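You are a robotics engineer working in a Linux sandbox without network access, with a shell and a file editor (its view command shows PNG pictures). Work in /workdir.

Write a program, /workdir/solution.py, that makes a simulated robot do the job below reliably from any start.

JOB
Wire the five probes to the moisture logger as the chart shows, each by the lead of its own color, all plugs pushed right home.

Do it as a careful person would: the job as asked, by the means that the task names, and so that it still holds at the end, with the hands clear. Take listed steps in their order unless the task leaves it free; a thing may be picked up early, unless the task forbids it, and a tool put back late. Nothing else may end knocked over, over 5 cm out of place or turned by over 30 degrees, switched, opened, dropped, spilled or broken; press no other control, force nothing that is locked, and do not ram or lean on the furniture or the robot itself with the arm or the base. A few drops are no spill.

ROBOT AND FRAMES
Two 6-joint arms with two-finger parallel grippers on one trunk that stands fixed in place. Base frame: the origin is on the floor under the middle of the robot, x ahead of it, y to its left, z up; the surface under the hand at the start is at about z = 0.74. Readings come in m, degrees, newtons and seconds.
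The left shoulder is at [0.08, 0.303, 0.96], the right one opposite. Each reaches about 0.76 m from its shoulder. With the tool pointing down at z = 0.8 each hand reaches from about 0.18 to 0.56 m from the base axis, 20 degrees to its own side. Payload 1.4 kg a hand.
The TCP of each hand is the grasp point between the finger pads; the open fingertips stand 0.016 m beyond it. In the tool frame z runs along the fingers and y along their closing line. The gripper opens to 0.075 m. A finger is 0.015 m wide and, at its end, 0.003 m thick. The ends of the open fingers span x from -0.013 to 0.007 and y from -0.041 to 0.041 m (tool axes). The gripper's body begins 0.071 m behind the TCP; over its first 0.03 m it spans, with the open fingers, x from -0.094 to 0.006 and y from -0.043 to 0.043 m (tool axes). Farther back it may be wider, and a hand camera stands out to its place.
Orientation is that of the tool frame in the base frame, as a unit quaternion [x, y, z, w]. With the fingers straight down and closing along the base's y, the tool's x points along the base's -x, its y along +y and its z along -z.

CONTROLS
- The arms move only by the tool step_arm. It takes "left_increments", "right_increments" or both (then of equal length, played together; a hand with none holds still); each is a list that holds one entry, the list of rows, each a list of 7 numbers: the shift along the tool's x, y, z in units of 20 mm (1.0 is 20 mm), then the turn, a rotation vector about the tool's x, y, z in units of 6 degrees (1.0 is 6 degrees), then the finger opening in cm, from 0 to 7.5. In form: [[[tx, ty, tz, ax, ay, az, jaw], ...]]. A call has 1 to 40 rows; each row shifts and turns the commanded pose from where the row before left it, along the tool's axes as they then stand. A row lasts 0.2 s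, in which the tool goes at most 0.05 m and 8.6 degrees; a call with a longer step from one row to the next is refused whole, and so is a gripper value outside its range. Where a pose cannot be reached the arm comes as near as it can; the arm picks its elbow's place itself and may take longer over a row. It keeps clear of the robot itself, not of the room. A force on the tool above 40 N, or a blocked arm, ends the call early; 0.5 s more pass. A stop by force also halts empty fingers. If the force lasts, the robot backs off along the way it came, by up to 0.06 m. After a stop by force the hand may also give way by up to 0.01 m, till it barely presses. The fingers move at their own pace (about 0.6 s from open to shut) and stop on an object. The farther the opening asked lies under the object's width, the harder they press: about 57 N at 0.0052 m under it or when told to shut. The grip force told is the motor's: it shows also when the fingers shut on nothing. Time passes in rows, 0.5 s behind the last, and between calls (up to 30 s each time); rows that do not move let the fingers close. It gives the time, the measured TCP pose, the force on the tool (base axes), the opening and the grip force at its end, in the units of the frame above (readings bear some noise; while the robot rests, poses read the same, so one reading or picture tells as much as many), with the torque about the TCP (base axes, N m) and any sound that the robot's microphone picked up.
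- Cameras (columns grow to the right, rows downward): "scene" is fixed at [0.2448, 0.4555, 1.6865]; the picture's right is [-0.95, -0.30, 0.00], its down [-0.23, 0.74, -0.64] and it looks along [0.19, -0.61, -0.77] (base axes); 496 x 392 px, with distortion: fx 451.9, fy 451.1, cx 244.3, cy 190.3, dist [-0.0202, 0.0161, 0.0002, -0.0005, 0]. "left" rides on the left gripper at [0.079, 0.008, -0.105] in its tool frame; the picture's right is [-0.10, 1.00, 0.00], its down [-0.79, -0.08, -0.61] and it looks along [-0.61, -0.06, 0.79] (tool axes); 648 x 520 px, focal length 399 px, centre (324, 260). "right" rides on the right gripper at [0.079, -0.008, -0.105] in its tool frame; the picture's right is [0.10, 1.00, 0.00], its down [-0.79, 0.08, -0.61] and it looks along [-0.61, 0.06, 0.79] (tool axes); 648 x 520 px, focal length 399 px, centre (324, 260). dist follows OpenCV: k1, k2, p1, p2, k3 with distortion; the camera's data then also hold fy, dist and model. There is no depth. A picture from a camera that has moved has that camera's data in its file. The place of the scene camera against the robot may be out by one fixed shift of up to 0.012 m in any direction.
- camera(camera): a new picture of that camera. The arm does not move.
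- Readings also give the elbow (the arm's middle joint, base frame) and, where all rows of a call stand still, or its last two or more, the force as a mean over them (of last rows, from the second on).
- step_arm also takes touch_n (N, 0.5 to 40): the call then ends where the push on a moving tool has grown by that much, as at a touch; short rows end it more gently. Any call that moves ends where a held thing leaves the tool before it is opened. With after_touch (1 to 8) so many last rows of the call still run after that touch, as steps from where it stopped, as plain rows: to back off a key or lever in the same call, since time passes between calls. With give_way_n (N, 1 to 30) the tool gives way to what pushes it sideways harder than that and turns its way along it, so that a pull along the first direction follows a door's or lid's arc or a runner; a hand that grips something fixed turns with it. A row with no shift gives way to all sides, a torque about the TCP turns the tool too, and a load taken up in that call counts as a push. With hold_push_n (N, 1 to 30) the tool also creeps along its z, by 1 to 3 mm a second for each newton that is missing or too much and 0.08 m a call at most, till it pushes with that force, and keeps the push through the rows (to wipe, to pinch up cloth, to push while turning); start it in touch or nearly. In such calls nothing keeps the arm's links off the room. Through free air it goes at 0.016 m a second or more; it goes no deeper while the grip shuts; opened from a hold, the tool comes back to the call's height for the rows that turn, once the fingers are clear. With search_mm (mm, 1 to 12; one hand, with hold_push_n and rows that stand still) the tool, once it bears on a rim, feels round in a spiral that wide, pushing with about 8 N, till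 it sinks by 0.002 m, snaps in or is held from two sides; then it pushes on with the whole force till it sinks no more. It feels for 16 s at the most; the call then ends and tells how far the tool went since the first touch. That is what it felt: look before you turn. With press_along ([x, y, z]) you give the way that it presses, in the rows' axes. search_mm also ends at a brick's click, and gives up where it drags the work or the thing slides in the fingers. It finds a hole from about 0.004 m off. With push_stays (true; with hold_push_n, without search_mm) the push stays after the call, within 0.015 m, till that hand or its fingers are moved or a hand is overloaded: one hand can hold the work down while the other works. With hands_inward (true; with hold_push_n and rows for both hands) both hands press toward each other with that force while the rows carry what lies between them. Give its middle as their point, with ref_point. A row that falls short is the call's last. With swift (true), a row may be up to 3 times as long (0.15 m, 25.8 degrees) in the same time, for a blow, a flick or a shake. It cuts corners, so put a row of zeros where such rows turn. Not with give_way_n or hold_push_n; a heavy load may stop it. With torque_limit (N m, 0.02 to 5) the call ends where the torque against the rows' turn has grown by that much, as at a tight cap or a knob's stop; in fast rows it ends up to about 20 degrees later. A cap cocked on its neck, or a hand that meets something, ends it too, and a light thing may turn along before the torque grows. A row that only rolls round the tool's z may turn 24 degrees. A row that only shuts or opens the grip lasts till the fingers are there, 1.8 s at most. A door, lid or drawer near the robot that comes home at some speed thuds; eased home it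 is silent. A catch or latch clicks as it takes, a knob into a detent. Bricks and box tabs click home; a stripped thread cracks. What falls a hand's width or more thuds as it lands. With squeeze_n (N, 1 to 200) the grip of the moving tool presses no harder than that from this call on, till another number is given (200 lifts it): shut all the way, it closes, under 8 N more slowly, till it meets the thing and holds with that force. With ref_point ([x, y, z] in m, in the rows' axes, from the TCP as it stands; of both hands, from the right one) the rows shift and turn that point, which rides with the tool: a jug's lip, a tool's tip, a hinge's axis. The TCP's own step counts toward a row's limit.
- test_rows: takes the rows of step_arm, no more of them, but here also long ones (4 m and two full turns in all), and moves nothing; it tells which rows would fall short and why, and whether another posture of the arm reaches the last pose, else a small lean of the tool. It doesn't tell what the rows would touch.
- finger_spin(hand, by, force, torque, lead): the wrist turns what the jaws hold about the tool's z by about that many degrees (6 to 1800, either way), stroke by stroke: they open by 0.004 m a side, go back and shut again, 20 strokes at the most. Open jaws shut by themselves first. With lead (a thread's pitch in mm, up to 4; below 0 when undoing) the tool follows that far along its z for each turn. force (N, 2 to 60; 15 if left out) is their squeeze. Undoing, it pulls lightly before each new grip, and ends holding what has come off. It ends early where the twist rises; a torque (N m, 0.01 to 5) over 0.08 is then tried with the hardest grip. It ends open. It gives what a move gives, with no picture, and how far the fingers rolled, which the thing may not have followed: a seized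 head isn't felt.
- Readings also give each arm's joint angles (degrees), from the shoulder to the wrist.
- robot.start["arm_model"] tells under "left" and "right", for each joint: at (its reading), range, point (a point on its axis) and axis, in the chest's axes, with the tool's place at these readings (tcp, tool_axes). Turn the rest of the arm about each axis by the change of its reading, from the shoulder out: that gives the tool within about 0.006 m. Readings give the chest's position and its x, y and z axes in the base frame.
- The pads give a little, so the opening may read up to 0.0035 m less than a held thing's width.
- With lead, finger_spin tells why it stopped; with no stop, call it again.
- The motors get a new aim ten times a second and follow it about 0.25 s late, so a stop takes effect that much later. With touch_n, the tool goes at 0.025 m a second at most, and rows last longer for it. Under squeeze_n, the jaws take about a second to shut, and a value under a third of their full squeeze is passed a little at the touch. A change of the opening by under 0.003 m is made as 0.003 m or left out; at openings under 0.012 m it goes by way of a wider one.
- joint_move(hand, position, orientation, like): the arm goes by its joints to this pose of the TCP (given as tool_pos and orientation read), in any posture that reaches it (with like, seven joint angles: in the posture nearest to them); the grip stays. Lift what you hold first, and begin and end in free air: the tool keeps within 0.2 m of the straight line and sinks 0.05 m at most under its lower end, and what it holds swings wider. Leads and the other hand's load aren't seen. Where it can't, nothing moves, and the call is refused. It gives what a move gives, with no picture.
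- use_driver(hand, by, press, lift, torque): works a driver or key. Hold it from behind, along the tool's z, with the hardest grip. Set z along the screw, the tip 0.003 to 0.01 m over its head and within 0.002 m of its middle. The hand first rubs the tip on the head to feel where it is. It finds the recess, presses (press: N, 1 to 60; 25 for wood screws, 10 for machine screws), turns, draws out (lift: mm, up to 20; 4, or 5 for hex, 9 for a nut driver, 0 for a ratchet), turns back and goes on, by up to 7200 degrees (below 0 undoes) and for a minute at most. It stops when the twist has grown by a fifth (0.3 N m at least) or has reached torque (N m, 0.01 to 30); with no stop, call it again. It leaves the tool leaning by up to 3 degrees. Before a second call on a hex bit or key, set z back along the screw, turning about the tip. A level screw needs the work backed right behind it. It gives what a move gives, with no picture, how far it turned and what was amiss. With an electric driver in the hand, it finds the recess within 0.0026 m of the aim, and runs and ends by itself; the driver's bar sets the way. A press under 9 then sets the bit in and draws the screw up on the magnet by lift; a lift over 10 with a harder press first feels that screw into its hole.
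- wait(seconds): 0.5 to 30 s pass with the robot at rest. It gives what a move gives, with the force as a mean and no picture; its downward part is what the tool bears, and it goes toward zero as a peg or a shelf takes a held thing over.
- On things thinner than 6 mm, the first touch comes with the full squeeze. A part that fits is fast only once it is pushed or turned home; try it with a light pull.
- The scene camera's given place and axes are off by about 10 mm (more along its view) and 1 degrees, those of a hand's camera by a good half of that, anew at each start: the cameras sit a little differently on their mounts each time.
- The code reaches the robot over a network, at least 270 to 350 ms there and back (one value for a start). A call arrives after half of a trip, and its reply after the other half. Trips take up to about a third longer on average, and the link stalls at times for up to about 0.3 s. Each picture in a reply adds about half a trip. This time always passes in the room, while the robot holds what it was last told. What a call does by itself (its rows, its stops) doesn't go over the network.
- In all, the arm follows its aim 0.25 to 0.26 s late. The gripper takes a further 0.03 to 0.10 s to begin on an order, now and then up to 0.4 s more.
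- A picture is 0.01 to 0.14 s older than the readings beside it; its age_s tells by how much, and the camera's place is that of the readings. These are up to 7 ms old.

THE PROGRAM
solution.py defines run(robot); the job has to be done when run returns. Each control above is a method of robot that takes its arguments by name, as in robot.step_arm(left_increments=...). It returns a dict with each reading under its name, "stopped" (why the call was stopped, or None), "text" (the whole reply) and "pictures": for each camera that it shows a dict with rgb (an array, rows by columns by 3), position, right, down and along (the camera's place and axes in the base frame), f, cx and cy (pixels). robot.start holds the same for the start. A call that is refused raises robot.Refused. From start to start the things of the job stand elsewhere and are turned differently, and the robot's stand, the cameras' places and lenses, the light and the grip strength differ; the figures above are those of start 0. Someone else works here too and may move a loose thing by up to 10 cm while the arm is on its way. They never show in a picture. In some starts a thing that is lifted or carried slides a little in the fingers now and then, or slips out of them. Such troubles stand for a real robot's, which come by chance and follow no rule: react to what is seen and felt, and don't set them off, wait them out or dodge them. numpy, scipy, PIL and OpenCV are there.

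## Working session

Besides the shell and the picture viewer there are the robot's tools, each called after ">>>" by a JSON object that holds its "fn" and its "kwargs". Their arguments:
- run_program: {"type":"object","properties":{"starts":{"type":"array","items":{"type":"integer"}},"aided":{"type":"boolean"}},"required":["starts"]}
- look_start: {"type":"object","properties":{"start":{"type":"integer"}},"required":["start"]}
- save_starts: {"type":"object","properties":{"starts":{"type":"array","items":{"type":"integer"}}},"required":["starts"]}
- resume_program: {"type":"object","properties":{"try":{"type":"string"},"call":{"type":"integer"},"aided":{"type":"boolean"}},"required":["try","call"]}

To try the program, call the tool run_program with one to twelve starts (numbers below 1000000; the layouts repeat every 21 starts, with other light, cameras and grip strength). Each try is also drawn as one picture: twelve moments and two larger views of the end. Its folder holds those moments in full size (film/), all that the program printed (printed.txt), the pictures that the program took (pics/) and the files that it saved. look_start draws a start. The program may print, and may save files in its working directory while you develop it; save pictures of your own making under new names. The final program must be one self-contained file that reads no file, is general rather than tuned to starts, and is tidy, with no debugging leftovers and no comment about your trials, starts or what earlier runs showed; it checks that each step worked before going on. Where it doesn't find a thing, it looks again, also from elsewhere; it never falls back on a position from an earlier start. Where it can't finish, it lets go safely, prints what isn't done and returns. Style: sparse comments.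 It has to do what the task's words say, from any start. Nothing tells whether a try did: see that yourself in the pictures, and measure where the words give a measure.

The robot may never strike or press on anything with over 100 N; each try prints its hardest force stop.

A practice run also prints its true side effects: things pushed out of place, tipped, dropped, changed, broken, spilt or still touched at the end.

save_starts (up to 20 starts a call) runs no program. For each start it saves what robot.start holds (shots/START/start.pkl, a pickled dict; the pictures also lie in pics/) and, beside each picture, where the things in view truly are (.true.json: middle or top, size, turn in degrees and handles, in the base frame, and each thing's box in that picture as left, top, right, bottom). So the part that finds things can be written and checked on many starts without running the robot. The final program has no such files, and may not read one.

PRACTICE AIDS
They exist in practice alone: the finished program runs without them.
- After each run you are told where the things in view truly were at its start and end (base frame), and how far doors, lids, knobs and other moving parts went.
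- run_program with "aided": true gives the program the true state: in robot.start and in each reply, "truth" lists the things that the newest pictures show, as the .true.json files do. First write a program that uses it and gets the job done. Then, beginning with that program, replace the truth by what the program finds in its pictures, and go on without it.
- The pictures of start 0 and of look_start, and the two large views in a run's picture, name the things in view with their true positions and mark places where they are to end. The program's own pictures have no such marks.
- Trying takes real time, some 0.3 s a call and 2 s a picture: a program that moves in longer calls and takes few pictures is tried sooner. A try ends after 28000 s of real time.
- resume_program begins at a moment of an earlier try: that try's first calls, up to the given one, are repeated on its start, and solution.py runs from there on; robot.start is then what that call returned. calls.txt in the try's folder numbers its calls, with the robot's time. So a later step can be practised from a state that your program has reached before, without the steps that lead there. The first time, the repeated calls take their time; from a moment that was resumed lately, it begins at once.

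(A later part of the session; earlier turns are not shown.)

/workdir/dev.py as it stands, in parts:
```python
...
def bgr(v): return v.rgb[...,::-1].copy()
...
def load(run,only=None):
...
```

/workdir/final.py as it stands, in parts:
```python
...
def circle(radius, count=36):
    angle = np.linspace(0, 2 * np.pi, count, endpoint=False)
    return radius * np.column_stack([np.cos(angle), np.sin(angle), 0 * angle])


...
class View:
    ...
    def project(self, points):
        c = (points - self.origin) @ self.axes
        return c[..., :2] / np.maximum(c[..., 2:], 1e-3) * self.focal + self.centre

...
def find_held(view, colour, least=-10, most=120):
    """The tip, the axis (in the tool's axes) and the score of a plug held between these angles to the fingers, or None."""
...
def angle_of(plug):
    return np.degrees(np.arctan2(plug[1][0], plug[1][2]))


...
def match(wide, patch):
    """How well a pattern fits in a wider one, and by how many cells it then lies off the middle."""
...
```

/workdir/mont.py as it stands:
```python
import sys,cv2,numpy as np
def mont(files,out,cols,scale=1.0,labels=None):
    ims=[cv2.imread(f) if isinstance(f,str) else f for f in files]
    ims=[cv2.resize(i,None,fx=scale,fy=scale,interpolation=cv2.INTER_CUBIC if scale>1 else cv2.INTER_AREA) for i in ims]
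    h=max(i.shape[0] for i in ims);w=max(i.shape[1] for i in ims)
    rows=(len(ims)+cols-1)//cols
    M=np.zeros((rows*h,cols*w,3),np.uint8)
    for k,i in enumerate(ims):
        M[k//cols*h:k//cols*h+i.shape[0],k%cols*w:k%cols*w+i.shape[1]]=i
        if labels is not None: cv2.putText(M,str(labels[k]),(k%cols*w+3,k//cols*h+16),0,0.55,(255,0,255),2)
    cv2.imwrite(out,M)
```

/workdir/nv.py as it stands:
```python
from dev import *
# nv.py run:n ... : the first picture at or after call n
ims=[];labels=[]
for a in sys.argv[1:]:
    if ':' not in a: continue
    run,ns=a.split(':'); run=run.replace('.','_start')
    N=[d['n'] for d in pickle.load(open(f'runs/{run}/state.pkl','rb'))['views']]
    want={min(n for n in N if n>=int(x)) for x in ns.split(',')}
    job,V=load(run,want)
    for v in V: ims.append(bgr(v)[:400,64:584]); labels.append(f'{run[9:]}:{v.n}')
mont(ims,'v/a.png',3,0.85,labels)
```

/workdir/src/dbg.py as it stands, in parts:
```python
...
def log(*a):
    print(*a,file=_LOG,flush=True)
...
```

View /workdir/v/a.png

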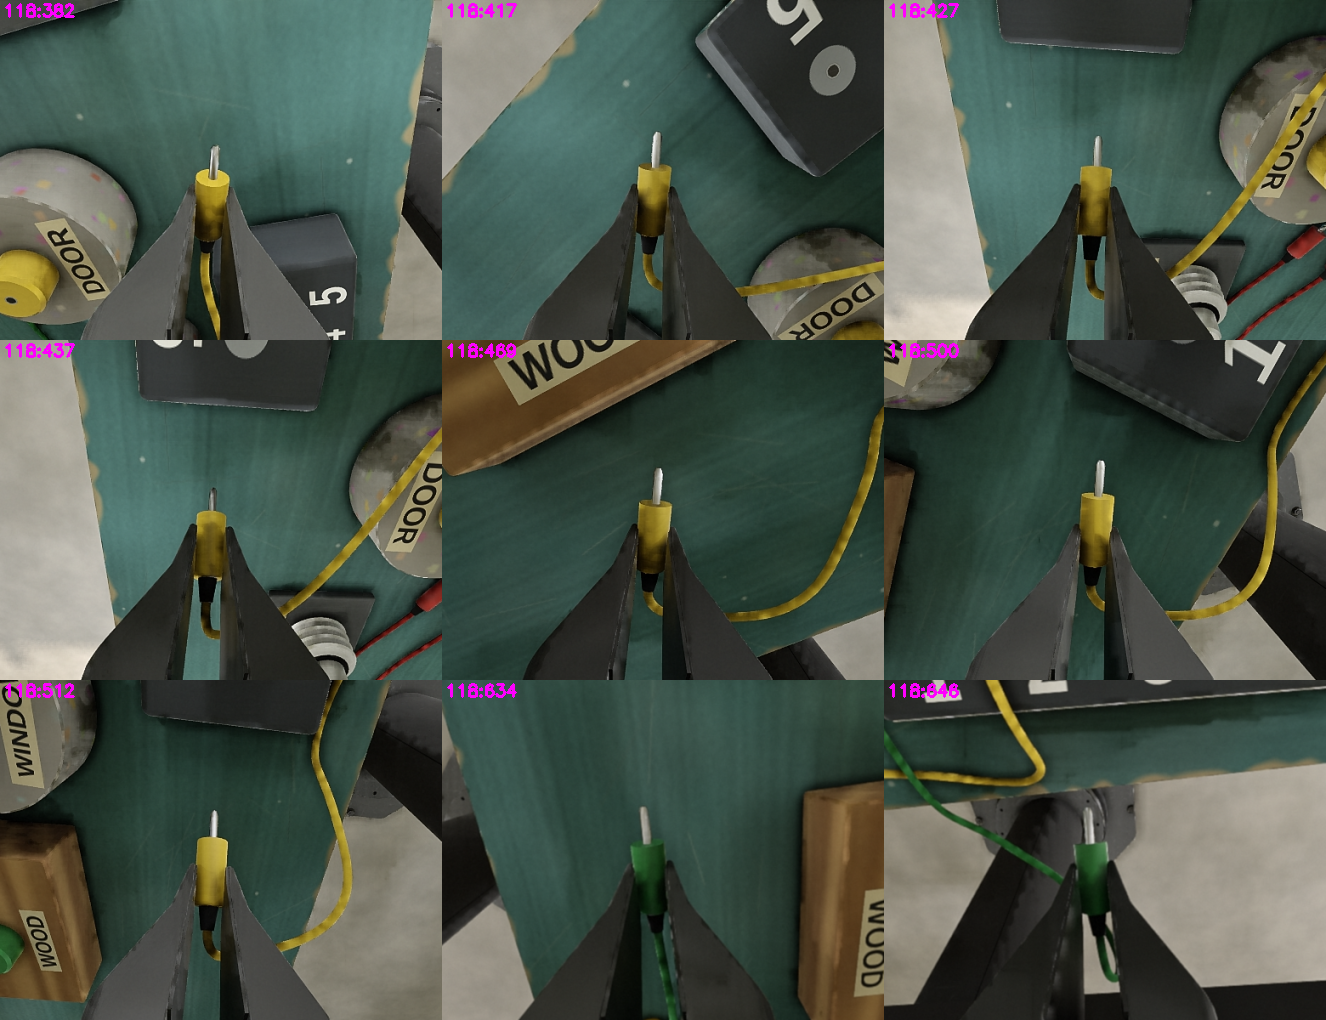

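```bash
cd /workdir; L=runs/054_start118/log.txt; awk '/^CHECKPOINT 617/,/^CHECKPOINT 809/' $L | grep -v "lid" | cut -c1-200 | head -175
```

```text
CHECKPOINT 617
#618 right t 1409.4 p [ 211.7 -561.7 1052.6] lag [-0.3 -1.5 -0.2  0.4  0.8  0.8] F [ 1.2  0.8 -5.6] open 23.7 0.0 elbow 93.0 92.9 
#620 left t 1416.2 p [349.4 198.9 910.4] lag [ 0.   1.   0.  -0.7 -0.1  0.3] F [-2.6  1.6  0.9] open 74.4 0.1 elbow 96.2 96.1 
#621 pic left p [349.4 198.9 910.4]
located green [381.7 126.6 746.5][  0.1 100. ] 1 views TRUE 
    option left [381.7 126.6 746.5] seat 0.5 22 grasp 0.0 usual 11.8 extra -0.4
plan green probe -0.4
grasp left 0.0065 [381.7 126.6 746.5] cost 0.0 [-0.  0. 15.] 0.031
#623 left t 1424.3 p [379.8 106.3 814. ] lag [ 0.2  1.1  0.5 -0.5  0.7 -0.6] F [0.1 0.2 2.7] open 31.2 0.1 elbow 81.6 81.5 
#624 pic left p [381.1 108.5 814. ]
  seen 624 (array([2.1, 2.1, 0. ]), array([-3.9, 99.9]))
#625 left t 1426.7 p [385.8 122.7 779.2] lag [-0.1  1.   0.8 -0.8 -0.6  0.8] F [ 1.2 -2.   1.6] open 31.2 0.1 elbow 84.1 84.1 
#626 pic left p [385.8 122.7 779.2]
  seen 626 (array([-0.8,  1.5,  0. ]), array([  1.3, 100. ]))
#627 left t 1428.6 p [384.  121.3 772.1] lag [ 0.4 -1.1  1.4 -1.4  0.8 -0.9] F [ 4.5 -4.2 -1. ] open 31.2 0.1 elbow 86.1 86.2 
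#628 left t 1430.7 p [384.5 126.3 753.2] lag [-0.3  1.1  1.  -0.9  0.9 -0.5] F [ 0.2 -1.2  3.4] open 31.2 0.1 elbow 87.8 87.8 
#629 left t 1432.2 p [383.4 123.5 752.4] lag [-0.4  1.8  1.  -1.5  0.8  0.5] F [-0.1 -1.1  6.2] open 31.2 0.5 elbow 87.8 87.8 
#630 left t 1433.7 p [382.7 123.6 752.8] lag [-0.   2.5 -0.2 -0.2  0.1 -0. ] F [-3.6  3.3  5.7] open 31.2 0.0 elbow 87.8 87.9 
  off [-2.7 -0.2  3.1]
#631 left t 1436.2 p [378.8 124.3 752.4] lag [-0.2  2.2  0.  -1.2  0.4 -0.1] F [-2.5  1.2  6.7] open 12.3 18.2 elbow 87.7 87.6 
#632 left t 1437.5 p [378.5 124.7 752.5] lag [-0.2  2.2 -0.  -1.3  0.3 -0.1] F [-5.   2.3  6.5] open 11.7 52.7 elbow 87.7 87.6 
  off3 [-1.9 -4.4  3.6]
#633 left t 1439.9 p [380.  108.1 812.8] lag [ 0.3 -1.2 -1.3  0.7  0.9  0.4] F [ 1.   0.9 -3.1] open 11.7 52.0 elbow 82.0 82.0 
  holds True 0.0117
#634 pic left p [381.4 110.3 812.8]
  held 634 green alpha 68.5 [ 0.3 -0.3] score 8.0 
wall [ 327.9 -178.6  749. ] [100.    0.5] [-3.] goal 22 deeper 0
#635 left t 1447.7 p [ 279.7 -177.8  823. ] lag [-0.7  1.   0.4 -0.6 -0.6 -0.9] F [-0.2 -2.3  2.5] open 12.0 52.1 elbow 43.4 43.4 
#636 left t 1449.3 p [ 286.9 -177.6  768.9] lag [-0.3  1.8  0.4 -1.2 -0.5 -0.7] F [-0.1 -0.8  2.3] open 11.7 51.7 elbow 48.1 48.2 
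#637 left t 1450.6 p [ 287.2 -179.2  768.3] lag [-0.4  1.6  0.5 -0.8 -0.7 -0.7] F [-1.1  3.1  2.4] open 12.6 5.7 elbow 48.1 48.0 
#638 left t 1453.3 p [ 300.9 -180.   779.5] lag [-1.3  0.8 -0.9 -1.   3.4 -0.6] F [-7.8 11.7  0.4] open 12.6 4.8 elbow 36.7 36.8 
  stage [10.  6. -0.]
#639 left t 1455.8 p [ 308.3 -179.4  785. ] lag [-1.5 -0.9  0.1 -2.4  4.  -0.6] F [-7.7  9.1 -0.8] open 12.6 4.4 elbow 33.1 33.3 
  stage [16.   6.  -0.1]
#640 left t 1457.3 p [ 308.5 -179.5  784.5] lag [-1.8  1.9 -3.2 -1.6  4.  -0.9] F [-7.5  5.5  2.5] open 12.6 4.4 elbow 33.0 33.2 
  stage [22.   6.  -0.1]
#641 left t 1458.6 p [ 308.6 -179.4  784.5] lag [-1.7  1.9 -3.2 -1.6  4.  -0.8] F [-7.   4.6  2.3] open 12.6 4.9 elbow 33.0 33.3 
  stage [28.   6.  -0.1]
#642 left t 1459.8 p [ 308.8 -179.4  784.5] lag [-1.7  1.9 -3.1 -1.6  4.  -0.8] F [-6.6  4.5  0.9] open 12.6 4.4 elbow 33.0 33.2 
  stage [34.   6.  -0.1]
#643 left t 1461.1 p [ 303.4 -171.8  773.7] lag [ 0.5 -2.6  0.9 -1.   0.8  0.9] F [  6.1 -13.   -2.8] open 12.6 4.8 elbow 37.5 37.2 
#644 left t 1462.4 p [ 307.1 -171.9  776.8] lag [ 0.3 -2.   0.3 -0.4  0.6  0.5] F [  6.6 -12.4  -2. ] open 11.7 53.8 elbow 37.7 37.7 
#645 left t 1464.5 p [ 279.6 -179.6  845.1] lag [ 0.3 -1.2 -1.9  1.5 -0.8  0.5] F [ 1.7 -1.9 -2. ] open 11.7 53.8 elbow 31.6 31.9 
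#646 pic left p [ 279.6 -179.6  845.1]
  held 646 green alpha 55.0 [-0.6  0.3] score 9.7 
wall [ 327.9 -178.6  749. ] [100.    0.5] [-1.] goal 22 deeper 4.6
#647 left t 1466.7 p [ 290.9 -174.4  826.7] lag [-0.2 -1.8  0.9 -1.1  0.8  0.6] F [  5.4 -12.4  -0.8] open 11.7 54.4 elbow 36.2 36.1 
#648 left t 1468.7 p [ 294.6 -175.8  775.6] lag [-0.4  1.2  1.2 -2.2  0.6 -0.9] F [0.4 0.5 1.4] open 11.7 53.6 elbow 42.1 42.1 
#649 left t 1470.4 p [ 295.6 -177.8  771.9] lag [-0.3  1.1  0.5 -0.7  0.6 -0.6] F [-0.6 -0.4  1.7] open 12.6 5.4 elbow 42.9 42.9 
#650 left t 1472.9 p [ 309.9 -179.6  781.7] lag [-1.1  1.4 -1.7 -0.4  2.6 -0.5] F [-7.9 12.8  0.3] open 12.6 4.5 elbow 30.4 31.5 
  stage [10.   6.   0.8]
#651 left t 1474.2 p [ 310.  -179.6  781.7] lag [-1.1  1.5 -1.7 -0.4  2.6 -0.4] F [-7.9 11.3 -0.7] open 12.6 4.7 elbow 30.4 31.5 
  stage [16.   6.   0.8]
#652 left t 1475.5 p [ 310.1 -179.6  781.8] lag [-1.1  1.4 -1.7 -0.5  2.6 -0.4] F [-8.  11.7  0.5] open 12.6 4.9 elbow 30.3 31.4 
  stage [22.   6.   0.8]
#653 left t 1476.8 p [ 310.1 -179.6  781.8] lag [-1.1  1.4 -1.7 -0.5  2.6 -0.4] F [-7.9 10.1  0.3] open 12.6 5.0 elbow 30.3 31.4 
  stage [28.   6.   0.8]
#654 left t 1478.0 p [ 310.2 -179.7  781.9] lag [-1.1  0.6 -0.  -1.6  2.6 -0.4] F [-7.9 10.5  0.7] open 12.6 5.0 elbow 30.3 29.8 
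  stage [34.   6.   0.9]
#655 left t 1479.5 p [ 300.4 -176.4  774.8] lag [ 0.2 -2.4  1.4 -1.3  0.8  0.6] F [  6.8 -13.3  -1. ] open 12.6 5.0 elbow 33.5 34.0 
#656 left t 1480.8 p [ 303.7 -174.2  773.6] lag [ 0.2 -1.2 -1.1  0.6  0.6  0.2] F [  5.8 -12.6  -1.7] open 11.7 53.8 elbow 36.1 36.5 
#657 left t 1482.8 p [ 284.2 -177.2  823. ] lag [ 0.1 -0.9 -2.6  1.6 -0.6  0.6] F [-0.3  0.6 -2.8] open 11.7 54.2 elbow 33.2 33.6 
#658 pic left p [ 284.2 -177.2  823. ]
  held 658 green alpha 55.0 [-0.9  0.2] score 10.3 
wall [ 327.9 -178.6  749. ] [100.    0.5] [-1.] goal 22 deeper 5.2
#659 left t 1484.9 p [ 287.4 -176.8  822.8] lag [ 0.1 -2.   0.4 -0.5  0.8  0.5] F [  5.8 -13.4   0.3] open 11.7 53.9 elbow 36.1 36.2 
#660 left t 1486.8 p [ 300.6 -174.7  773.8] lag [-0.2  1.2  0.9 -1.4  0.6 -0.9] F [-0.4 -1.2  2. ] open 11.7 54.5 elbow 42.4 42.2 
#661 left t 1488.6 p [ 297.5 -176.6  768.4] lag [-0.2  0.8  0.5 -0.6  0.6 -0.5] F [-0.7  1.9  1.8] open 12.6 5.5 elbow 42.8 42.6 
#662 left t 1491.4 p [ 313.1 -179.7  780.9] lag [-1.1  1.2 -1.1 -0.5  1.8 -0.4] F [-7.6 10.2  0.1] open 12.6 5.0 elbow 30.0 31.0 
  stage [10.   4.5  0.1]
#663 left t 1492.7 p [ 313.2 -179.7  781. ] lag [-1.1  1.2 -1.  -0.6  1.8 -0.4] F [-7.7  8.8  0.9] open 12.6 4.5 elbow 29.9 30.9 
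  stage [14.5  6.   0.1]
#664 left t 1494.0 p [ 313.2 -179.7  781. ] lag [-1.1  1.2 -1.  -0.6  1.8 -0.4] F [-6.8 10.1 -0.7] open 12.6 4.7 elbow 29.9 30.9 
  stage [20.5  6.   0.1]
#665 left t 1495.3 p [ 313.2 -179.7  781. ] lag [-1.1  1.  -0.7 -0.8  1.9 -0.3] F [-7.6  7.7  0.4] open 12.6 4.3 elbow 29.9 30.6 
  stage [26.5  6.   0.2]
#666 left t 1496.5 p [ 313.2 -179.7  781. ] lag [-1.1  1.  -0.7 -0.8  1.9 -0.3] F [-7.2  8.5  1. ] open 12.6 4.5 elbow 29.9 30.6 
  stage [32.5  6.   0.2]
#667 left t 1497.8 p [ 303.7 -174.2  771.3] lag [ 0.6 -2.7  1.7 -1.8  0.8  0.9] F [  5.9 -12.5  -2.3] open 12.6 4.8 elbow 34.4 34.3 
#668 left t 1499.1 p [ 307.3 -175.   773.3] lag [ 0.5 -2.2  1.1 -0.9  0.7  0.7] F [-0.1  2.6 -2.2] open 11.7 53.9 elbow 34.9 34.9 
#669 left t 1501.0 p [ 288.7 -179.3  825.9] lag [ 0.2 -1.4 -0.9  0.7 -0.7  0.6] F [ 0.5 -0.5 -2.6] open 11.7 54.3 elbow 32.0 32.1 
#670 pic left p [ 288.7 -179.3  825.9]
  held 670 green alpha 46.5 [-1.2  0.2] score 10.1 
wall [ 327.6 -118.6  749. ] [100.    0.5] [-4] goal 22 deeper 0.0
#671 left t 1503.6 p [ 285.5 -117.   828.7] lag [-0.5 -1.9  1.1 -0.9  0.8  0.4] F [ 3.  -8.9 -0.7] open 11.7 53.6 elbow 72.8 72.9 
#672 left t 1505.5 p [ 290.8 -117.7  775.8] lag [-0.5  1.2  1.  -1.6  0.6 -0.9] F [-0.8  0.2  2.3] open 11.7 54.4 elbow 76.3 76.3 
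#673 left t 1507.4 p [ 292.3 -119.1  774.1] lag [-0.4  0.9  0.9 -0.9  0.6 -0.7] F [-0.7  0.3  2.7] open 12.6 5.7 elbow 76.4 76.4 
#674 left t 1510.1 p [ 315.1 -120.9  786.2] lag [-0.7 -0.9 -0.4 -0.7  0.7 -0.6] F [-4.8  3.6 -2.4] open 12.6 4.9 elbow 70.3 70.3 
  stage [10.  -2.8 -2.6]
#675 left t 1512.6 p [ 315.4 -120.7  786.6] lag [-0.7 -1.3 -0.6 -0.1  2.  -0.5] F [-2.7  3.5 -1.6] open 12.6 4.7 elbow 70.2 70.3 
  stage [ 7.2 -0.1 -2.6]
#676 left t 1514.0 p [ 306.1 -121.2  784.5] lag [ 0.3 -2.   1.9 -1.5  0.9  0.7] F [ 5.1 -8.4 -0.7] open 12.6 5.0 elbow 71.0 71.0 
#677 left t 1515.3 p [ 308.8 -118.9  783.1] lag [ 0.3 -1.9  1.3 -0.8  0.8  0.4] F [ 5.  -8.8 -0.8] open 11.7 54.0 elbow 71.5 71.6 
#678 left t 1517.3 p [ 285.7 -121.1  849.2] lag [ 0.3 -1.5 -0.8  0.6 -0.6  0.5] F [-0.1  3.2 -3.7] open 11.7 53.7 elbow 69.0 69.1 
#679 pic left p [ 285.7 -121.1  849.2]
  held 679 green alpha 47.5 [-1.2  0.2] score 10.0 
FAILED green probe
put down 28.2 (array([399. ,  91.8, 740. ]), array([ -0.5, 100. ]))
#680 left t 1525.0 p [400.   43.  827.8] lag [-0.3  1.4  0.2 -0.5 -0.6  0.7] F [-0.7 -0.8  1.8] open 11.7 53.8 elbow 71.4 71.5 
#681 left t 1526.6 p [398.1  64.6 788.5] lag [-0.3  1.1  0.9 -1.1 -0.5 -0.9] F [ 0.2 -1.7  2.6] open 11.7 53.6 elbow 80.7 80.8 
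#682 left t 1528.4 p [400.4  65.5 770.6] lag [-0.1  1.3  1.  -1.2  0.6 -0.4] F [-1.8 -1.2  2. ] open 11.7 53.4 elbow 81.8 81.8 
#683 left t 1529.7 p [401.1  65.3 770.1] lag [-0.1  1.3  0.9 -0.8  0.6 -0.2] F [-0.4 -0.1  2.9] open 23.7 0.1 elbow 81.9 82.0 
#684 left t 1531.8 p [403.8  64.  817. ] lag [ 0.  -1.7 -0.6  1.   0.6 -0.1] F [-1.   0.1 -3.5] open 23.7 0.0 elbow 77.9 78.0 
#685 left t 1539.0 p [ 207.7  562.9 1050.1] lag [-0.3 -1.6  1.3 -0.9 -0.7  0.6] F [3.8 4.  4.8] open 23.7 0.1 elbow 93.0 93.0 
#687 right t 1545.4 p [ 347.4 -223.3  955.6] lag [ 0.5  1.3 -1.4  0.5  0.7 -0.6] F [-6.1 -2.7 -3.1] open 74.4 0.0 elbow 91.4 91.4 
#688 pic right p [ 347.9 -225.3  955.6]
  LOGGER MOVED [  380.1  -214.8 -1617.9]
CHECKPOINT 687
#689 right t 1552.5 p [ 205.6 -559.9 1050.4] lag [-0.5 -0.7  0.5 -0.9 -0.5  0.4] F [ 3.1 -3.1  2.9] open 74.4 0.2 elbow 94.1 94.1 
#691 left t 1560.0 p [368.2  78.5 913.2] lag [ 0.3  0.8 -0.5  0.2 -0.   0.4] F [-7.   5.5 -3.3] open 75.0 0.2 elbow 71.9 71.7 
#692 pic left p [369.7  80.7 913.2]
located green [388.3  54.9 746.5][98.2 18.9] 1 views TRUE 
    option left [388.3  54.9 746.5] seat 0.5 22 grasp 1.0 usual 10.9 extra 0.8
plan green probe 0.8
grasp left 0.0065 [388.3  54.9 746.5] cost 1.0 [-12.   0.  15.] 0.03381812405751613
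#694 left t 1568.7 p [370.   48.2 814.4] lag [ 0.1  1.2  0.6 -0.9  0.7 -0.7] F [ 0.6 -1.   2.6] open 33.3 0.0 elbow 106.2 106.3 
#695 pic left p [370.   48.2 814.4]
  seen 695 (array([-2.8,  1.9,  0. ]), array([99.7,  8. ]))
#696 left t 1571.1 p [377.7  58.7 778.8] lag [-0.2  1.   0.7 -1.1 -0.7 -0.8] F [-0.7 -1.3  2.5] open 33.3 0.0 elbow 111.6 111.7 
#697 pic left p [376.   56.4 778.8]
  seen 697 (array([-1.7, -0.3,  0. ]), array([99.7,  8.2]))
#698 left t 1573.0 p [376.4  55.4 768.7] lag [-0.2  0.7  1.1 -1.3 -0.7 -0.7] F [-0.5 -0.3  3.1] open 33.3 0.0 elbow 111.6 111.6 
#699 left t 1574.8 p [378.7  57.7 752.6] lag [-0.3  1.2  0.7 -1.7 -0.6 -0.7] F [-3.8  0.3  5.7] open 33.3 0.0 elbow 111.8 111.8 
#700 left t 1576.4 p [378.6  57.6 752.2] lag [-0.3  2.1  0.9 -2.7 -0.6 -0.7] F [-3.6  1.5  8.2] open 33.3 0.0 elbow 111.8 111.8 
#701 left t 1577.8 p [378.3  57.7 752.2] lag [-0.1  2.8 -0.4  0.2 -0.1  0.1] F [-5.3  4.8  9.9] open 33.3 0.1 elbow 111.8 112.0 
  off [-2.9 -2.8  3.6]
#702 left t 1580.5 p [380.2  54.4 752. ] lag [-0.3  2.4  0.   0.6 -0.3  0. ] F [-4.2  2.2  6.9] open 12.3 17.6 elbow 111.6 111.6 
#703 left t 1581.8 p [380.3  54.4 752. ] lag [-0.3  2.4  0.1  0.6 -0.3  0. ] F [-3.8  1.2  7.7] open 11.7 51.1 elbow 111.6 111.6 
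  off3 [-2.1  1.   4.1]
#704 left t 1584.1 p [364.5  47.7 813.4] lag [ 0.1 -1.5 -0.7  0.5 -0.3  0.5] F [ 1.3  0.  -4.4] open 11.7 50.2 elbow 110.6 110.7 
  holds True 0.0117
#705 pic left p [364.5  47.7 813.4]
  held 705 green alpha 67.3 [ 4.5 -0.3] score 8.1 
wall [409.3 -96.  749. ] [-30.4 -95.3] [-2.7] goal 22 deeper 0
#706 left t 1593.6 p [383.9 -28.4 929.4] lag [-0.5  1.5 -1.   0.5 -0.9  2.5] F [-9.7  7.  -2.9] open 11.7 49.8 elbow 48.0 47.9 
#707 left t 1597.0 p [424.  -46.9 825.4] lag [-0.3  1.4  0.1 -0.2 -0.6  0.6] F [ 0.6 -0.4  2.8] open 11.7 50.3 elbow 59.4 59.4 
#708 left t 1599.0 p [418.5 -54.2 764.9] lag [ 0.3  1.3  0.2 -0.9  0.5  0.5] F [-0.7  2.   1.5] open 11.7 50.9 elbow 62.6 62.8 
#709 left t 1600.7 p [422.4 -53.3 763.8] lag [ 0.2  1.2  0.2 -0.2  0.4  0.4] F [-2.7  3.5  1.7] open 12.6 5.4 elbow 62.6 62.8 
#710 left t 1603.9 p [414.4 -74.2 790.8] lag [ 0.9 -0.4 -1.  -1.5 -2.   0.7] F [-2.7  6.8 -1.3] open 12.6 4.4 elbow 54.2 54.1 
  stage [10.   1.6 -1.2]
#711 left t 1606.4 p [413.4 -76.  791.5] lag [ 1.2 -0.4 -0.4 -2.1 -2.7  0.8] F [ 1.7  2.3 -0.1] open 12.6 3.4 elbow 53.8 53.8 
  stage [11.6  5.9 -1.4]
#712 left t 1608.5 p [411.4 -84.7 793.1] lag [ 1.   1.3 -1.  -1.4 -2.6  0.9] F [-9.2 12.2  0.1] open 12.6 4.0 elbow 50.9 51.1 
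  stage [17.6 -3.  -1.5]
#713 left t 1609.6 p [409.3 -76.2 785.3] lag [-0.7 -2.5  1.5 -1.4 -1.1 -0.8] F [ 8.3 -8.4 -2.2] open 12.6 3.7 elbow 52.9 52.9 
#714 left t 1610.9 p [408.  -78.  786.9] lag [-0.4 -1.9  0.5 -0.6 -0.7 -0.6] F [ 5.1 -6.1 -1.8] open 11.7 54.1 elbow 53.8 53.9 
#715 left t 1613.0 p [419.2 -56.1 850.9] lag [-0.4 -1.3 -2.2  1.7  0.7 -0.6] F [-0.6  0.4 -3.6] open 11.7 53.6 elbow 50.3 50.6 
#716 pic left p [419.2 -56.1 850.9]
  held 716 green alpha 22.0 [ 2.7 -0.3] score 7.9 
#717 left t 1617.9 p [506.5  59.  869.6] lag [-0.5 -1.  -0.4 -0.3  1.4 -0.7] F [ 8.5 -6.4  0.8] open 11.7 54.4 elbow 52.6 52.5 
#718 pic left p [506.5  59.  869.6]
  held 718 green alpha 23.5 [ 2.7 -0.1] score 7.9 
  hole 718 [-1.1 -1.6  0. ] seat 1.0 roll 51.0 
#719 left t 1620.2 p [514.1  60.5 860.7] lag [-0.4  1.9 -2.4  0.  -0.3 -0.5] F [-10.9   5.   -1.9] open 11.7 54.4 elbow 51.3 51.5 
#720 left t 1621.8 p [508.9  62.7 844.4] lag [-0.1  2.  -0.7 -0.1 -0.  -0.1] F [-2.8  0.9  2.6] open 11.7 53.3 elbow 52.2 52.0 
#721 left t 1623.3 p [508.7  62.3 844.2] lag [-0.1  2.4 -0.2 -0.  -0.  -0.1] F [ 2.7 -2.5  6.5] open 11.7 54.4 elbow 52.2 52.0 
#722 pic left p [508.7  62.3 844.2]
  offset 722 [-5.8  4.4] score 0.47 shift [-2.5 -1.5] tip [-4.4  2.6 -5.2] 
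#723 left t 1625.4 p [508.7  62.4 846. ] lag [-0.  -1.1 -0.6  0.2 -0.1 -0. ] F [ 9.4 -6.4  0.5] open 11.7 54.1 elbow 52.4 52.5 
  steer [-15.8   2.5]
#724 left t 1627.5 p [515.   58.8 846.3] lag [-0.   0.2 -0.6 -0.1  0.8 -0.1] F [ 5.2 -3.7  1.4] open 11.7 53.9 elbow 52.8 52.9 
  steer [1.6 2.8]
#725 left t 1629.6 p [514.1  58.8 845.5] lag [-0.1 -0.1 -0.2  0.6  1.  -0.1] F [ 2.1 -1.4  0.4] open 11.7 54.0 elbow 53.0 52.9 
  steer [0.1 3.7]
#726 left t 1631.7 p [514.1  58.9 845.4] lag [-0.   0.1 -0.4  0.2  1.3 -0. ] F [ 5.1 -2.8  0.8] open 11.7 54.4 elbow 53.0 53.1 
  steer [0.3 3.2]
#727 left t 1633.8 p [514.8  60.4 845.4] lag [ 0.  -0.  -0.2 -0.1  1.2  0.1] F [-4.3  1.5 -1.3] open 11.7 54.1 elbow 53.0 53.1 
#728 left t 1635.3 p [514.7  60.4 844.6] lag [-0.   1.5 -0.4  0.2  0.  -0. ] F [-1.5 -0.3  0.7] open 11.7 54.0 elbow 53.0 53.3 
#729 pic left p [514.7  60.4 844.6]
  offset 729 [0.6 0.4] score 0.41 shift [-2.2 -1.4] tip [ 3.   0.5 -4.8] 
#730 left t 1637.2 p [512.2  57.3 843.6] lag [ 0.7  2.4  1.7  1.9 -2.8  0.6] F [ 6.8 -2.8  8.4] open 11.7 53.8 elbow 53.3 53.2 
#731 left t 1638.9 p [513.6  62.5 841.5] lag [ 0.1  5.2  3.1  3.  -1.4 -0.2] F [-3.5  1.4 12.1] open 11.7 54.1 elbow 53.3 53.3 
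  pressed -3.1
#732 left t 1640.3 p [515.9  63.7 844.1] lag [ 0.2  1.4  0.5  0.9 -0.4 -0. ] F [-10.1   5.5   1.3] open 11.7 53.8 elbow 53.3 53.4 
#733 pic left p [515.9  63.7 844.1]
```

```bash
cd /workdir; L=runs/054_start118/log.txt; awk '/^CHECKPOINT 687/,/^CHECKPOINT 809/' $L | grep  "offset\|pressed\|push\|hole\|stopped\|held" | cut -c1-200; echo; awk '/^CHECKPOINT 186/,/^CHECKPOINT 314/' $L | grep  "offset\|pressed\|push\|hole\|stopped\|held" | cut -c1-200
```

```text
  held 705 green alpha 67.3 [ 4.5 -0.3] score 8.1 
  held 716 green alpha 22.0 [ 2.7 -0.3] score 7.9 
  held 718 green alpha 23.5 [ 2.7 -0.1] score 7.9 
  hole 718 [-1.1 -1.6  0. ] seat 1.0 roll 51.0 
  offset 722 [-5.8  4.4] score 0.47 shift [-2.5 -1.5] tip [-4.4  2.6 -5.2] 
  offset 729 [0.6 0.4] score 0.41 shift [-2.2 -1.4] tip [ 3.   0.5 -4.8] 
  pressed -3.1
  offset 733 [0.3 0.5] score 0.37 shift [-1.2  1.7] tip [ 4.1  3.8 -5.3] 
  offset 741 [-0.9  0.4] score 0.49 shift [-3.  -2.7] tip [ 1.1 -1.  -5.2] 
  pressed -2.6
  offset 745 [-1.   0.4] score 0.5 shift [-2.1 -0.7] tip [ 1.6  0.9 -4.9] 
  offset 752 [ 0.2 -0.1] score 0.38 shift [-2.5 -2.1] tip [ 2.8 -0.6 -5.2] 
  pressed -2.4
  offset 755 [ 0.1 -0.1] score 0.39 shift [-3.2 -2.1] tip [ 2.1 -0.6 -5.2] 
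  offset 762 [-0.   1.4] score 0.44 shift [-2.2 -1.4] tip [ 2.2  1.4 -4.9] 
  pressed -2.8
  offset 766 [-0.1  1.4] score 0.4 shift [-1.4  1.1] tip [ 3.1  4.  -5.1] 
  offset 771 [-0.5  0.7] score 0.45 shift [-0.3  1.5] tip [ 3.5  3.4 -4.7] 
  pressed -3.0
  offset 775 [-0.6  0.7] score 0.45 shift [-1.   1.3] tip [ 3.   3.3 -5. ] 
  offset 783 [0.6 2.6] score 0.49 shift [-2.9 -3. ] tip [ 1.7  1.2 -4.9] 
  held 786 green alpha 23.0 [ 2.7 -0.4] score 7.3 
  held 788 green alpha 22.0 [ 2.4 -0.4] score 7.6 
  hole 788 [-3.3 -0.2 -0. ] seat 2.1 roll 20.0 
  offset 793 [-3.8 -0.4] score 0.57 shift [-1.3 -1.5] tip [-0.  -2.3 -5.1] 
  pressed -10.1
  offset 795 [-10.1  -0.2] score 0.58 shift [-5.9  0.1] tip [ -0.8  -1.5 -15.2] 
  push 16 0 0 False
  push 21 0 0 False
  push 21 -3 0 False
  push 25 -3 0 False
  push 25 -6 0 False
  push 25 0 0 False
  push 25 3 0 False
  push 25 -9 0 False
#804 left t 1750.3 p [511.   61.8 830.5] lag [ 0.6  9.2  6.7 12.6 -0.7 -0.6] F [0.9 0.4 3.8] open 12.0 54.1 elbow 68.4 68.3 ['stopped in row 5 (left hand): the arm was blocked; the commanded pose is n
  push 25 -4 4 False
  push 25 -4 -4 True
  pushed True depth 13.8

  held 204 yellow alpha 76.0 [2.7 0.5] score 8.7 
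  held 213 yellow alpha 27.0 [2.7 0.5] score 9.1 
  held 220 yellow alpha 28.0 [2.7 0.5] score 9.6 
  hole 220 [-0.9  0.3 -0. ] seat 1.0 roll 40.0 
  offset 224 [-3.8  5.8] score 0.92 shift [ 0.3 -1.4] tip [-4.6  2.  -3.4] 
  offset 229 [0.1 0.2] score 0.89 shift [ 0.7 -2.7] tip [ 2.8  0.9 -3.4] 
  pressed -1.6
  offset 232 [0.  0.2] score 0.9 shift [ 0.6 -3.4] tip [ 2.8  0.4 -3.6] 
  offset 236 [-0.9 -0.2] score 0.9 shift [ 0.6 -2.7] tip [ 2.7  0.2 -3.7] 
  pressed -1.6
  offset 240 [-0.9 -0.2] score 0.89 shift [ 0.2 -1.7] tip [ 2.2  1.  -3.6] 
  offset 247 [1.7 0.5] score 0.9 shift [ 0.6 -3.8] tip [ 3.7  2.  -4. ] 
  pressed -1.3
  offset 251 [1.7 0.5] score 0.89 shift [ 0.2 -1.1] tip [ 3.   4.1 -3.5] 
  offset 258 [ 0.8 -0.6] score 0.89 shift [-0.  -0.8] tip [ 3.4  3.3 -3.7] 
  pressed -1.6
  offset 262 [ 0.8 -0.6] score 0.89 shift [-0.1 -1.7] tip [ 3.3  2.4 -3.8] 
  offset 269 [-0.   0.8] score 0.89 shift [ 0.1 -1.3] tip [ 1.7  2.8 -3.7] 
  pressed -1.5
  offset 273 [-0.1  0.8] score 0.9 shift [-0.  -1.3] tip [ 1.7  2.9 -3.7] 
  offset 280 [-1.4 -0.5] score 0.88 shift [ 0.4 -1.5] tip [ 2.5  0.9 -3.8] 
  pressed -1.2
  offset 284 [-1.4 -0.5] score 0.91 shift [ 0.6 -3.3] tip [ 2.5 -1.1 -3.7] 
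  held 287 yellow alpha 28.0 [2.7 0.5] score 10.0 
  held 289 yellow alpha 25.0 [2.1 0.5] score 10.1 
  held 291 yellow alpha 25.0 [2.1 0.3] score 9.9 
  hole 291 [-0.1 -1.1  0. ] seat 1.2 roll 71.0 
  offset 295 [-3.   2.6] score 0.91 shift [ 0.6 -1.8] tip [-2. -1. -3.] 
  offset 302 [-0.4 -1.2] score 0.9 shift [ 0.5 -1.5] tip [ 1.9  1.8 -3.1] 
  pressed -8.3
  offset 305 [-10.1   0.1] score 0.86 shift [-1.4 -4.3] tip [ -1.7  -0.8 -11.4] 
  push 16 0 0 False
  push 21 0 0 False
  push 21 -3 0 False
  push 25 -3 0 False
  push 25 -6 0 False
  push 25 0 0 True
  pushed True depth 13.8
```

```bash
cd /workdir; python3 nv.py 054.118:718,722,729,733,740,750,220,225,232
```

```text
(no output)
```

View /workdir/v/a.png

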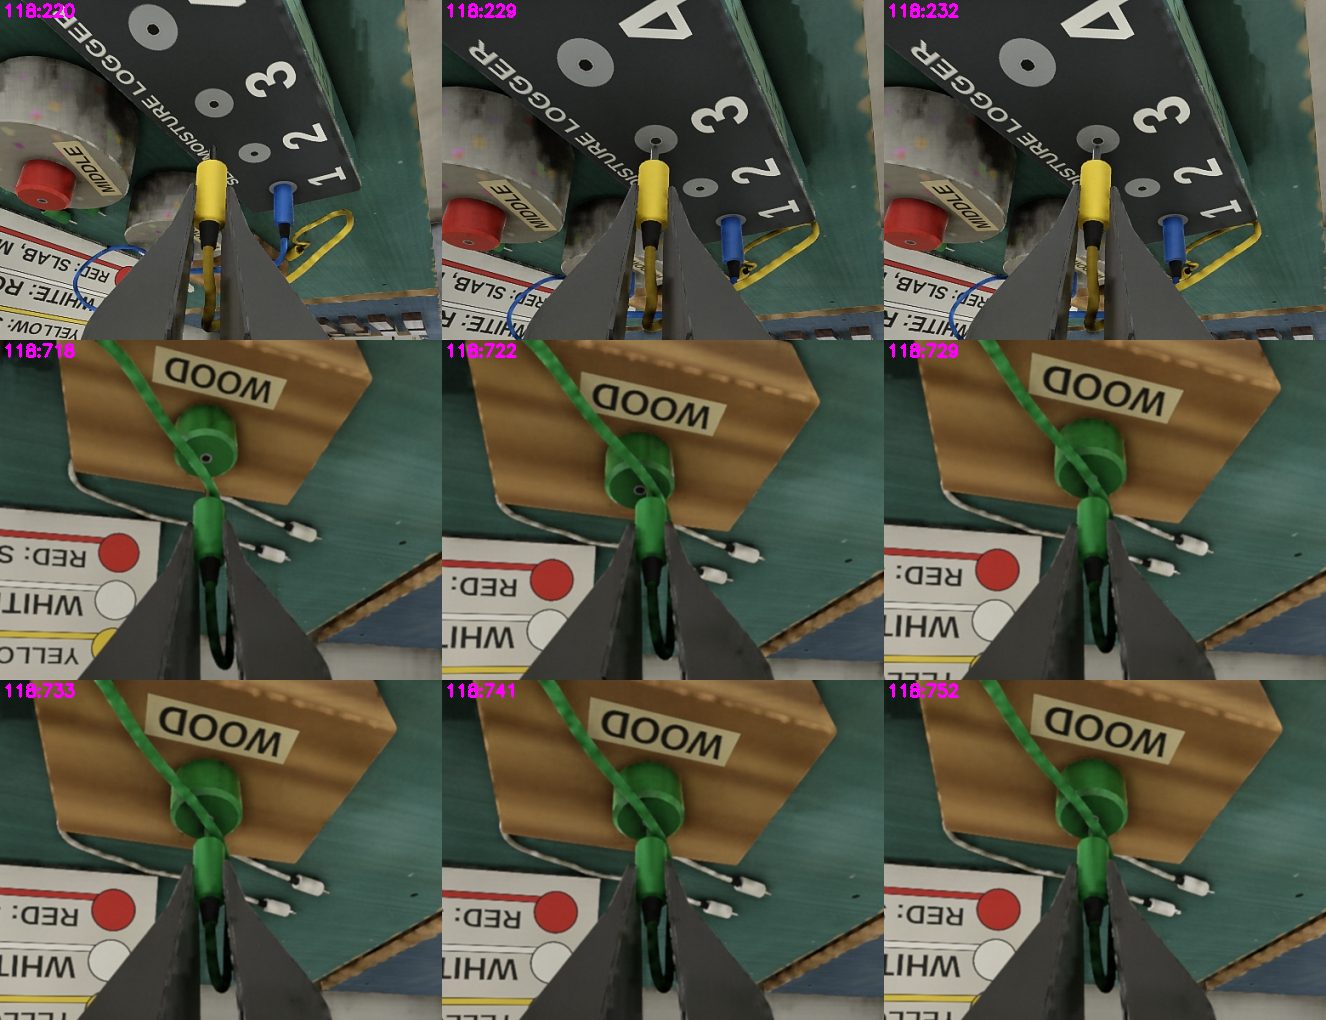

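```bash
cd /workdir; cat dev.py | head -40; cat > t69.py <<'EOF'
from dev import *
run='054_start118'
job,V=load(run,{213,220,229,247,287,289,291,302})
ims=[];labels=[]
for v in V:
    im=bgr(v)[130:310,250:400].copy()
    im=cv2.resize(im,None,fx=3,fy=3,interpolation=cv2.INTER_CUBIC)
    im=np.uint8(255*(im/255.)**0.7)
    pl=find_held(v,'yellow',-10,54)
    for p,c in ((pl,(0,0,255)),(v.held,(255,0,255))):
        if p is None: continue
        uv=v.project(v.p+v.R@p[0]); cv2.circle(im,tuple(np.int32((uv-[250,130]+0.5)*3)),2,c,-1)
    ims.append(im); labels.append(f'{v.n} {pl and round(angle_of(pl),1)} {pl and round(pl[2],1)}')
mont(ims,'v/a.png',4,0.8,labels)
EOF
python3 t69.py
```

```text
import pickle,glob,time,sys,json,os
from mont import mont
OFFLINE=True
for _f in ('core','dbg','view','arm','see','bench','plan','job'): exec(compile(open(f'/workdir/src/{_f}.py').read(),f'/workdir/src/{_f}.py','exec'))
def bgr(v): return v.rgb[...,::-1].copy()
def dots(im,uv,c=(0,255,255),r=1):
    for p in np.reshape(uv,(-1,2)):
        if np.all(np.abs(p)<3000): cv2.circle(im,(int(round(p[0]*8)),int(round(p[1]*8))),int(r*8),c,-1,cv2.LINE_AA,3)
class Fake:
    Refused=Exception
def load(run,only=None):
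    run=run if run.startswith('runs') else 'runs/'+run
    S=pickle.load(open(run+'/state.pkl','rb')); r=Fake(); r.start=S['start']; job=Job(r)
    for a in job.arms:
        a.errors=np.r_[S['errors'][a.side],0,0,0][:15]; p,R=a.told; pic=r.start['pictures'][a.side]
        a.mount=S['mounts'][a.side] if 'mounts' in S else (R.T@(pic['position']-p),R.T@camera_axes(pic))
    job.bench.__dict__.update(S['bench']); views=[]
    files=sorted(glob.glob(run+'/pics/*.png'),key=lambda f:int(os.path.basename(f).split('_')[0])); files=[f for f in files if '/000_' not in f and 'scene' not in f]
    files=files[-len(S['views']):]
    for d,f in zip(S['views'],files):
        if only is not None and d['n'] not in only: continue
        a=job.arms[d['side']=='right']; a.opening=d['opening']; a.q=d['q']; a.held=d.get('held')
        v=View(dict(d['picture'],rgb=cv2.imread(f)[...,::-1]),a); v.n=d['n']; v.truth=d['truth']; v.file=f; views.append(v)
    return job,views
def load_rec(s):
    f=f'v/rec{s}.pkl'
    r=Fake(); r.start=pickle.load(open(f'shots/{s}/start.pkl','rb')); job=Job(r); views=[]
    for k,e in enumerate(pickle.load(open(f'runs/012_start{s}/rec.pkl','rb'))):
        a=job.arms[e['side']=='right']; a.opening=e['opening']; v=View(e['pic'],a); v.n=k; v.truth=e['truth']; views.append(v)
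    b=job.bench
    if not os.path.exists(f):
        sights=[(v,find_rings(v),find_sockets(v)) for v in views]
        for v,rings,_ in sights:
            P=v.on_plane(rings,PORT_Z); row=row_of_ports(P)
            if row is not None: b.set_ports(P[row])
        tips=[]
        for a in job.arms:
            own=[v for v in views[:12] if v.arm is a]; tips.append((own[0],find_fingertips(own)))
        b.guess_sockets(sights)
        for l in(True,False): b.calibrate(job.arms,tips,sights,l)
  held 213 yellow alpha 27.0 [2.7 0.5] score 9.1 
  held 220 yellow alpha 28.0 [2.7 0.5] score 9.6 
  held 229 yellow alpha 30.0 [2.7 0.5] score 10.1 
  held 247 yellow alpha 28.0 [2.7 0.6] score 9.9 
  held 287 yellow alpha 28.0 [2.7 0.5] score 10.0 
  held 289 yellow alpha 25.0 [2.1 0.5] score 10.1 
  held 291 yellow alpha 25.0 [2.1 0.3] score 9.9 
  held 302 yellow alpha 27.0 [2.4 0.5] score 9.8 
```

View /workdir/v/a.png

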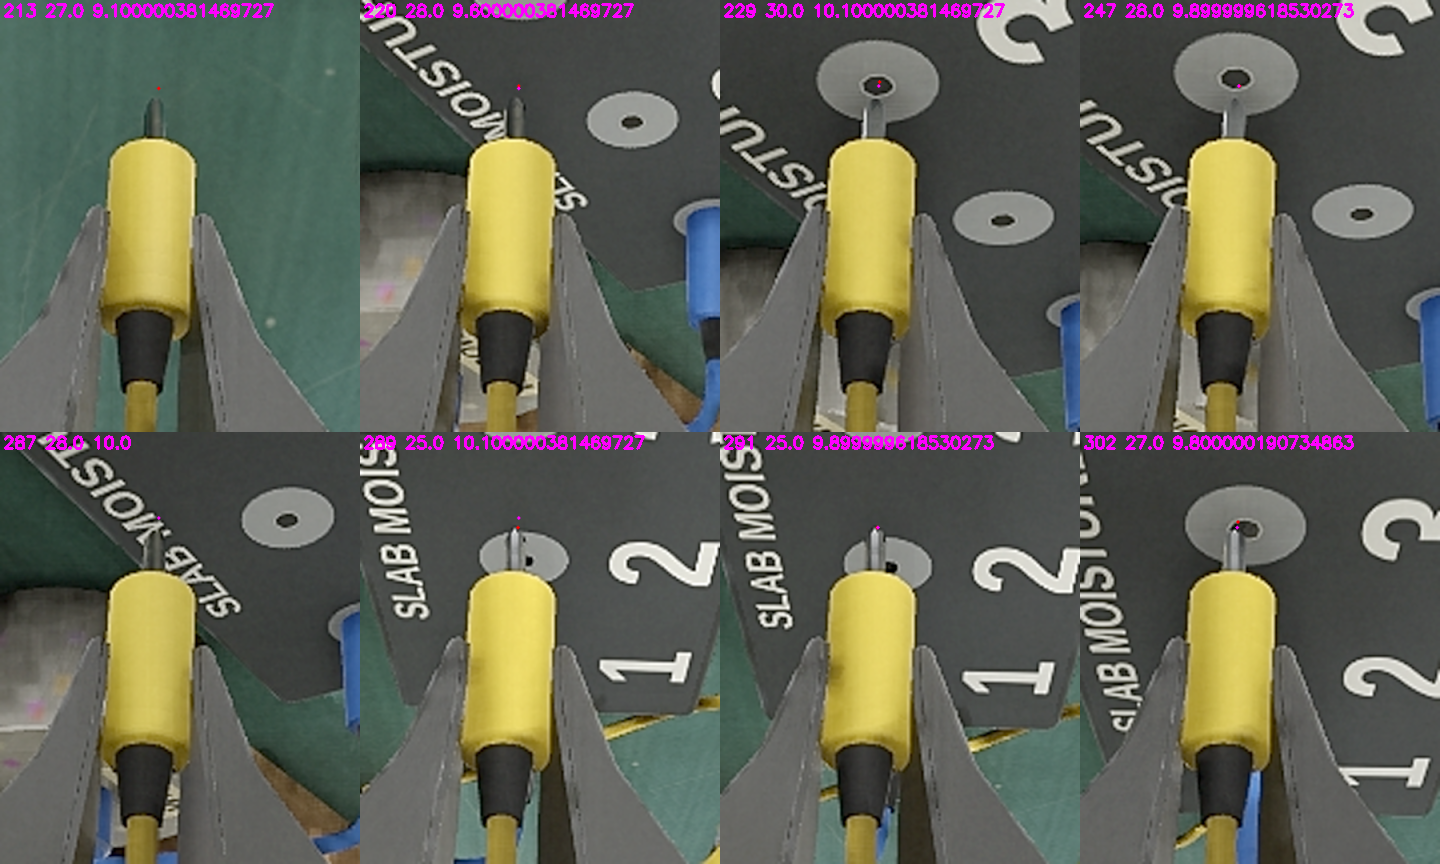

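```bash
cd /workdir; cat > t70.py <<'EOF'
import glob,re,numpy as np
for f in sorted(glob.glob('runs/0[3-5]*/log.txt')):
    if int(f[5:8])<38: continue
    seq=[];last=None;out=[]
    for l in open(f):
        if l.startswith('  hole'):
            if seq: out.append(seq)
            seq=[]
        m=re.match(r'  offset \d+ \[\s*(\S+)\s+(\S+?)\s*\]',l)
        if m: last=(float(m[1]),float(m[2]))
        m=re.match(r'  pressed (\S+)',l)
        if m: seq.append((last,float(m[1])))
        if l.startswith('  pushed'): seq.append('IN')
    if seq: out.append(seq)
    for s in out:
        print(f[5:17],' '.join('IN' if x=='IN' else '(%.1f,%.1f)%.0f'%(*x[0],x[1]) for x in s))
EOF
python3 t70.py | awk '{ $1=""; print }' | awk 'NF>2' ; python3 t70.py | awk 'NF==3' | wc -l;  python3 t70.py | awk 'NF==3 {printf "%s ", $2}'
```

```text
 (2.4,1.1)-2 (-0.1,0.3)-11 IN
 (1.8,0.4)-3 (-1.7,-0.3)-11 IN
 (2.1,-0.0)-3 (-1.7,-0.2)-12 IN
 (2.2,1.8)-2 (0.3,0.6)-10 IN
 (1.6,0.6)-1 (-4.1,0.2)-10 IN
 (2.0,2.1)-1 (-3.2,-0.4)-6 IN
 (-3.2,0.9)-3 (-1.2,0.8)-15 IN
 (2.0,1.0)-3 (-0.7,2.1)-11 IN
 (-0.1,0.3)-3 (-1.5,0.3)-2 (-2.0,0.3)-2 (-1.9,0.3)-2 (-1.9,0.3)-2 (-1.8,0.2)-2
 (-2.3,1.6)-2 (-3.9,-0.3)-11 IN
 (-4.5,2.1)-2 (-2.3,-0.4)-10 IN
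 (-5.5,1.7)-2 (-0.2,-0.1)-10 IN
 (-3.0,1.2)-3 (-3.0,0.3)-10 IN
 (-3.6,-1.1)-3 (-2.6,0.1)-9 IN
 (2.4,0.4)-2 (-3.4,-0.7)-4 IN
 (-5.5,1.2)-1 (-4.4,0.0)-8 IN
 (-2.6,-2.2)-2 (-0.5,-1.3)-11 IN
 (-0.3,0.1)-0 (-0.4,0.0)0 (-0.7,-0.0)-0
 (-3.2,-2.4)-1 (0.5,0.8)-9 IN
 (-1.5,2.1)-0 (-2.5,-0.0)-10 IN
 (0.3,2.4)-2 (-3.4,-0.7)-2 (-2.2,-1.0)-9 IN
 (1.3,2.3)-2 (-2.3,0.0)-7 IN
 (1.5,1.1)-2 (-3.2,-0.7)-5 IN
 (0.6,-0.3)0 (-0.7,0.0)-9 IN
 (-0.6,-0.9)-4 IN IN
 (-6.1,-0.4)0 (-4.3,0.2)-9 IN
 (-1.8,2.2)-2 (-3.0,0.3)-8 IN
 (1.1,2.2)-2 (-0.4,-0.6)-11 IN
 (0.1,0.2)-2 (-0.9,-0.2)-2 (1.7,0.5)-1 (0.8,-0.6)-2 (-0.0,0.8)-2 (-1.4,-0.5)-1
 (0.6,0.4)-3 (-0.9,0.4)-3 (0.2,-0.1)-2 (-0.0,1.4)-3 (-0.5,0.7)-3
 (1.8,2.4)-1 (-2.7,0.6)-7 IN
 (2.0,1.3)-3 (-2.7,0.4)-10 IN
72
(-1.0,-0.1)-10 (-4.8,-0.0)-12 (-0.7,-1.1)-8 (-0.5,-1.8)-8 (-2.1,1.7)-11 (-0.6,0.1)-8 (-5.2,0.3)-7 (-5.5,0.2)-8 (-2.6,0.4)-9 (-2.0,-0.4)-8 (-0.1,1.8)-10 (-2.2,0.3)-7 (0.0,-0.5)-6 (-0.9,-1.7)-6 (-2.0,-0.1)-8 (-1.1,-0.7)-9 (-4.1,0.5)-7 (-1.8,0.0)-6 (-1.8,0.1)-10 (-3.0,-0.0)-7 (-0.5,-0.2)-12 (-2.2,0.4)-8 (-2.3,-0.1)-8 (-0.9,-0.7)-8 (-3.4,0.3)-8 (-3.2,0.4)-8 (-2.4,-0.2)-4 (-3.4,0.3)-8 (-1.4,-1.6)-8 (-0.7,1.8)-10 (-2.0,-1.1)-10 (-2.9,-0.2)-6 (-2.1,-0.5)-9 (-1.1,-0.3)-8 (-1.2,-0.7)-8 (-1.6,0.3)-5 (-1.9,0.1)-8 (1.0,2.4)-4 (-3.1,1.4)-8 (-0.6,1.5)-10 (-3.0,-0.3)-8 (-1.4,1.5)-13 (-1.6,-0.4)-8 (-1.7,-1.1)-12 (-1.2,-0.1)-6 (2.1,-2.3)-4 (-2.7,-0.6)-12 (-3.2,-0.1)-13 (-0.1,1.7)-12 (0.9,-0.5)-9 (-0.4,-0.4)-9 (2.1,0.5)-11 (-0.9,0.8)-7 (0.1,-0.4)-10 (-2.4,0.6)-10 (-1.4,1.2)-9 (-0.7,-0.6)-7 (-0.9,-0.6)-8 (-2.7,0.3)-10 (-0.7,1.3)-9 (-3.0,0.0)-9 (-0.9,-1.8)-9 (-1.9,1.4)-8 (-2.6,-0.1)-8 (-1.7,-0.6)-8 (-1.6,-1.1)-9 (-0.4,-1.2)-8 (-1.5,1.0)-8 (-3.8,-0.4)-10 (-5.0,0.2)-6 (-4.0,0.0)-7 (-1.4,-0.1)-8 
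```

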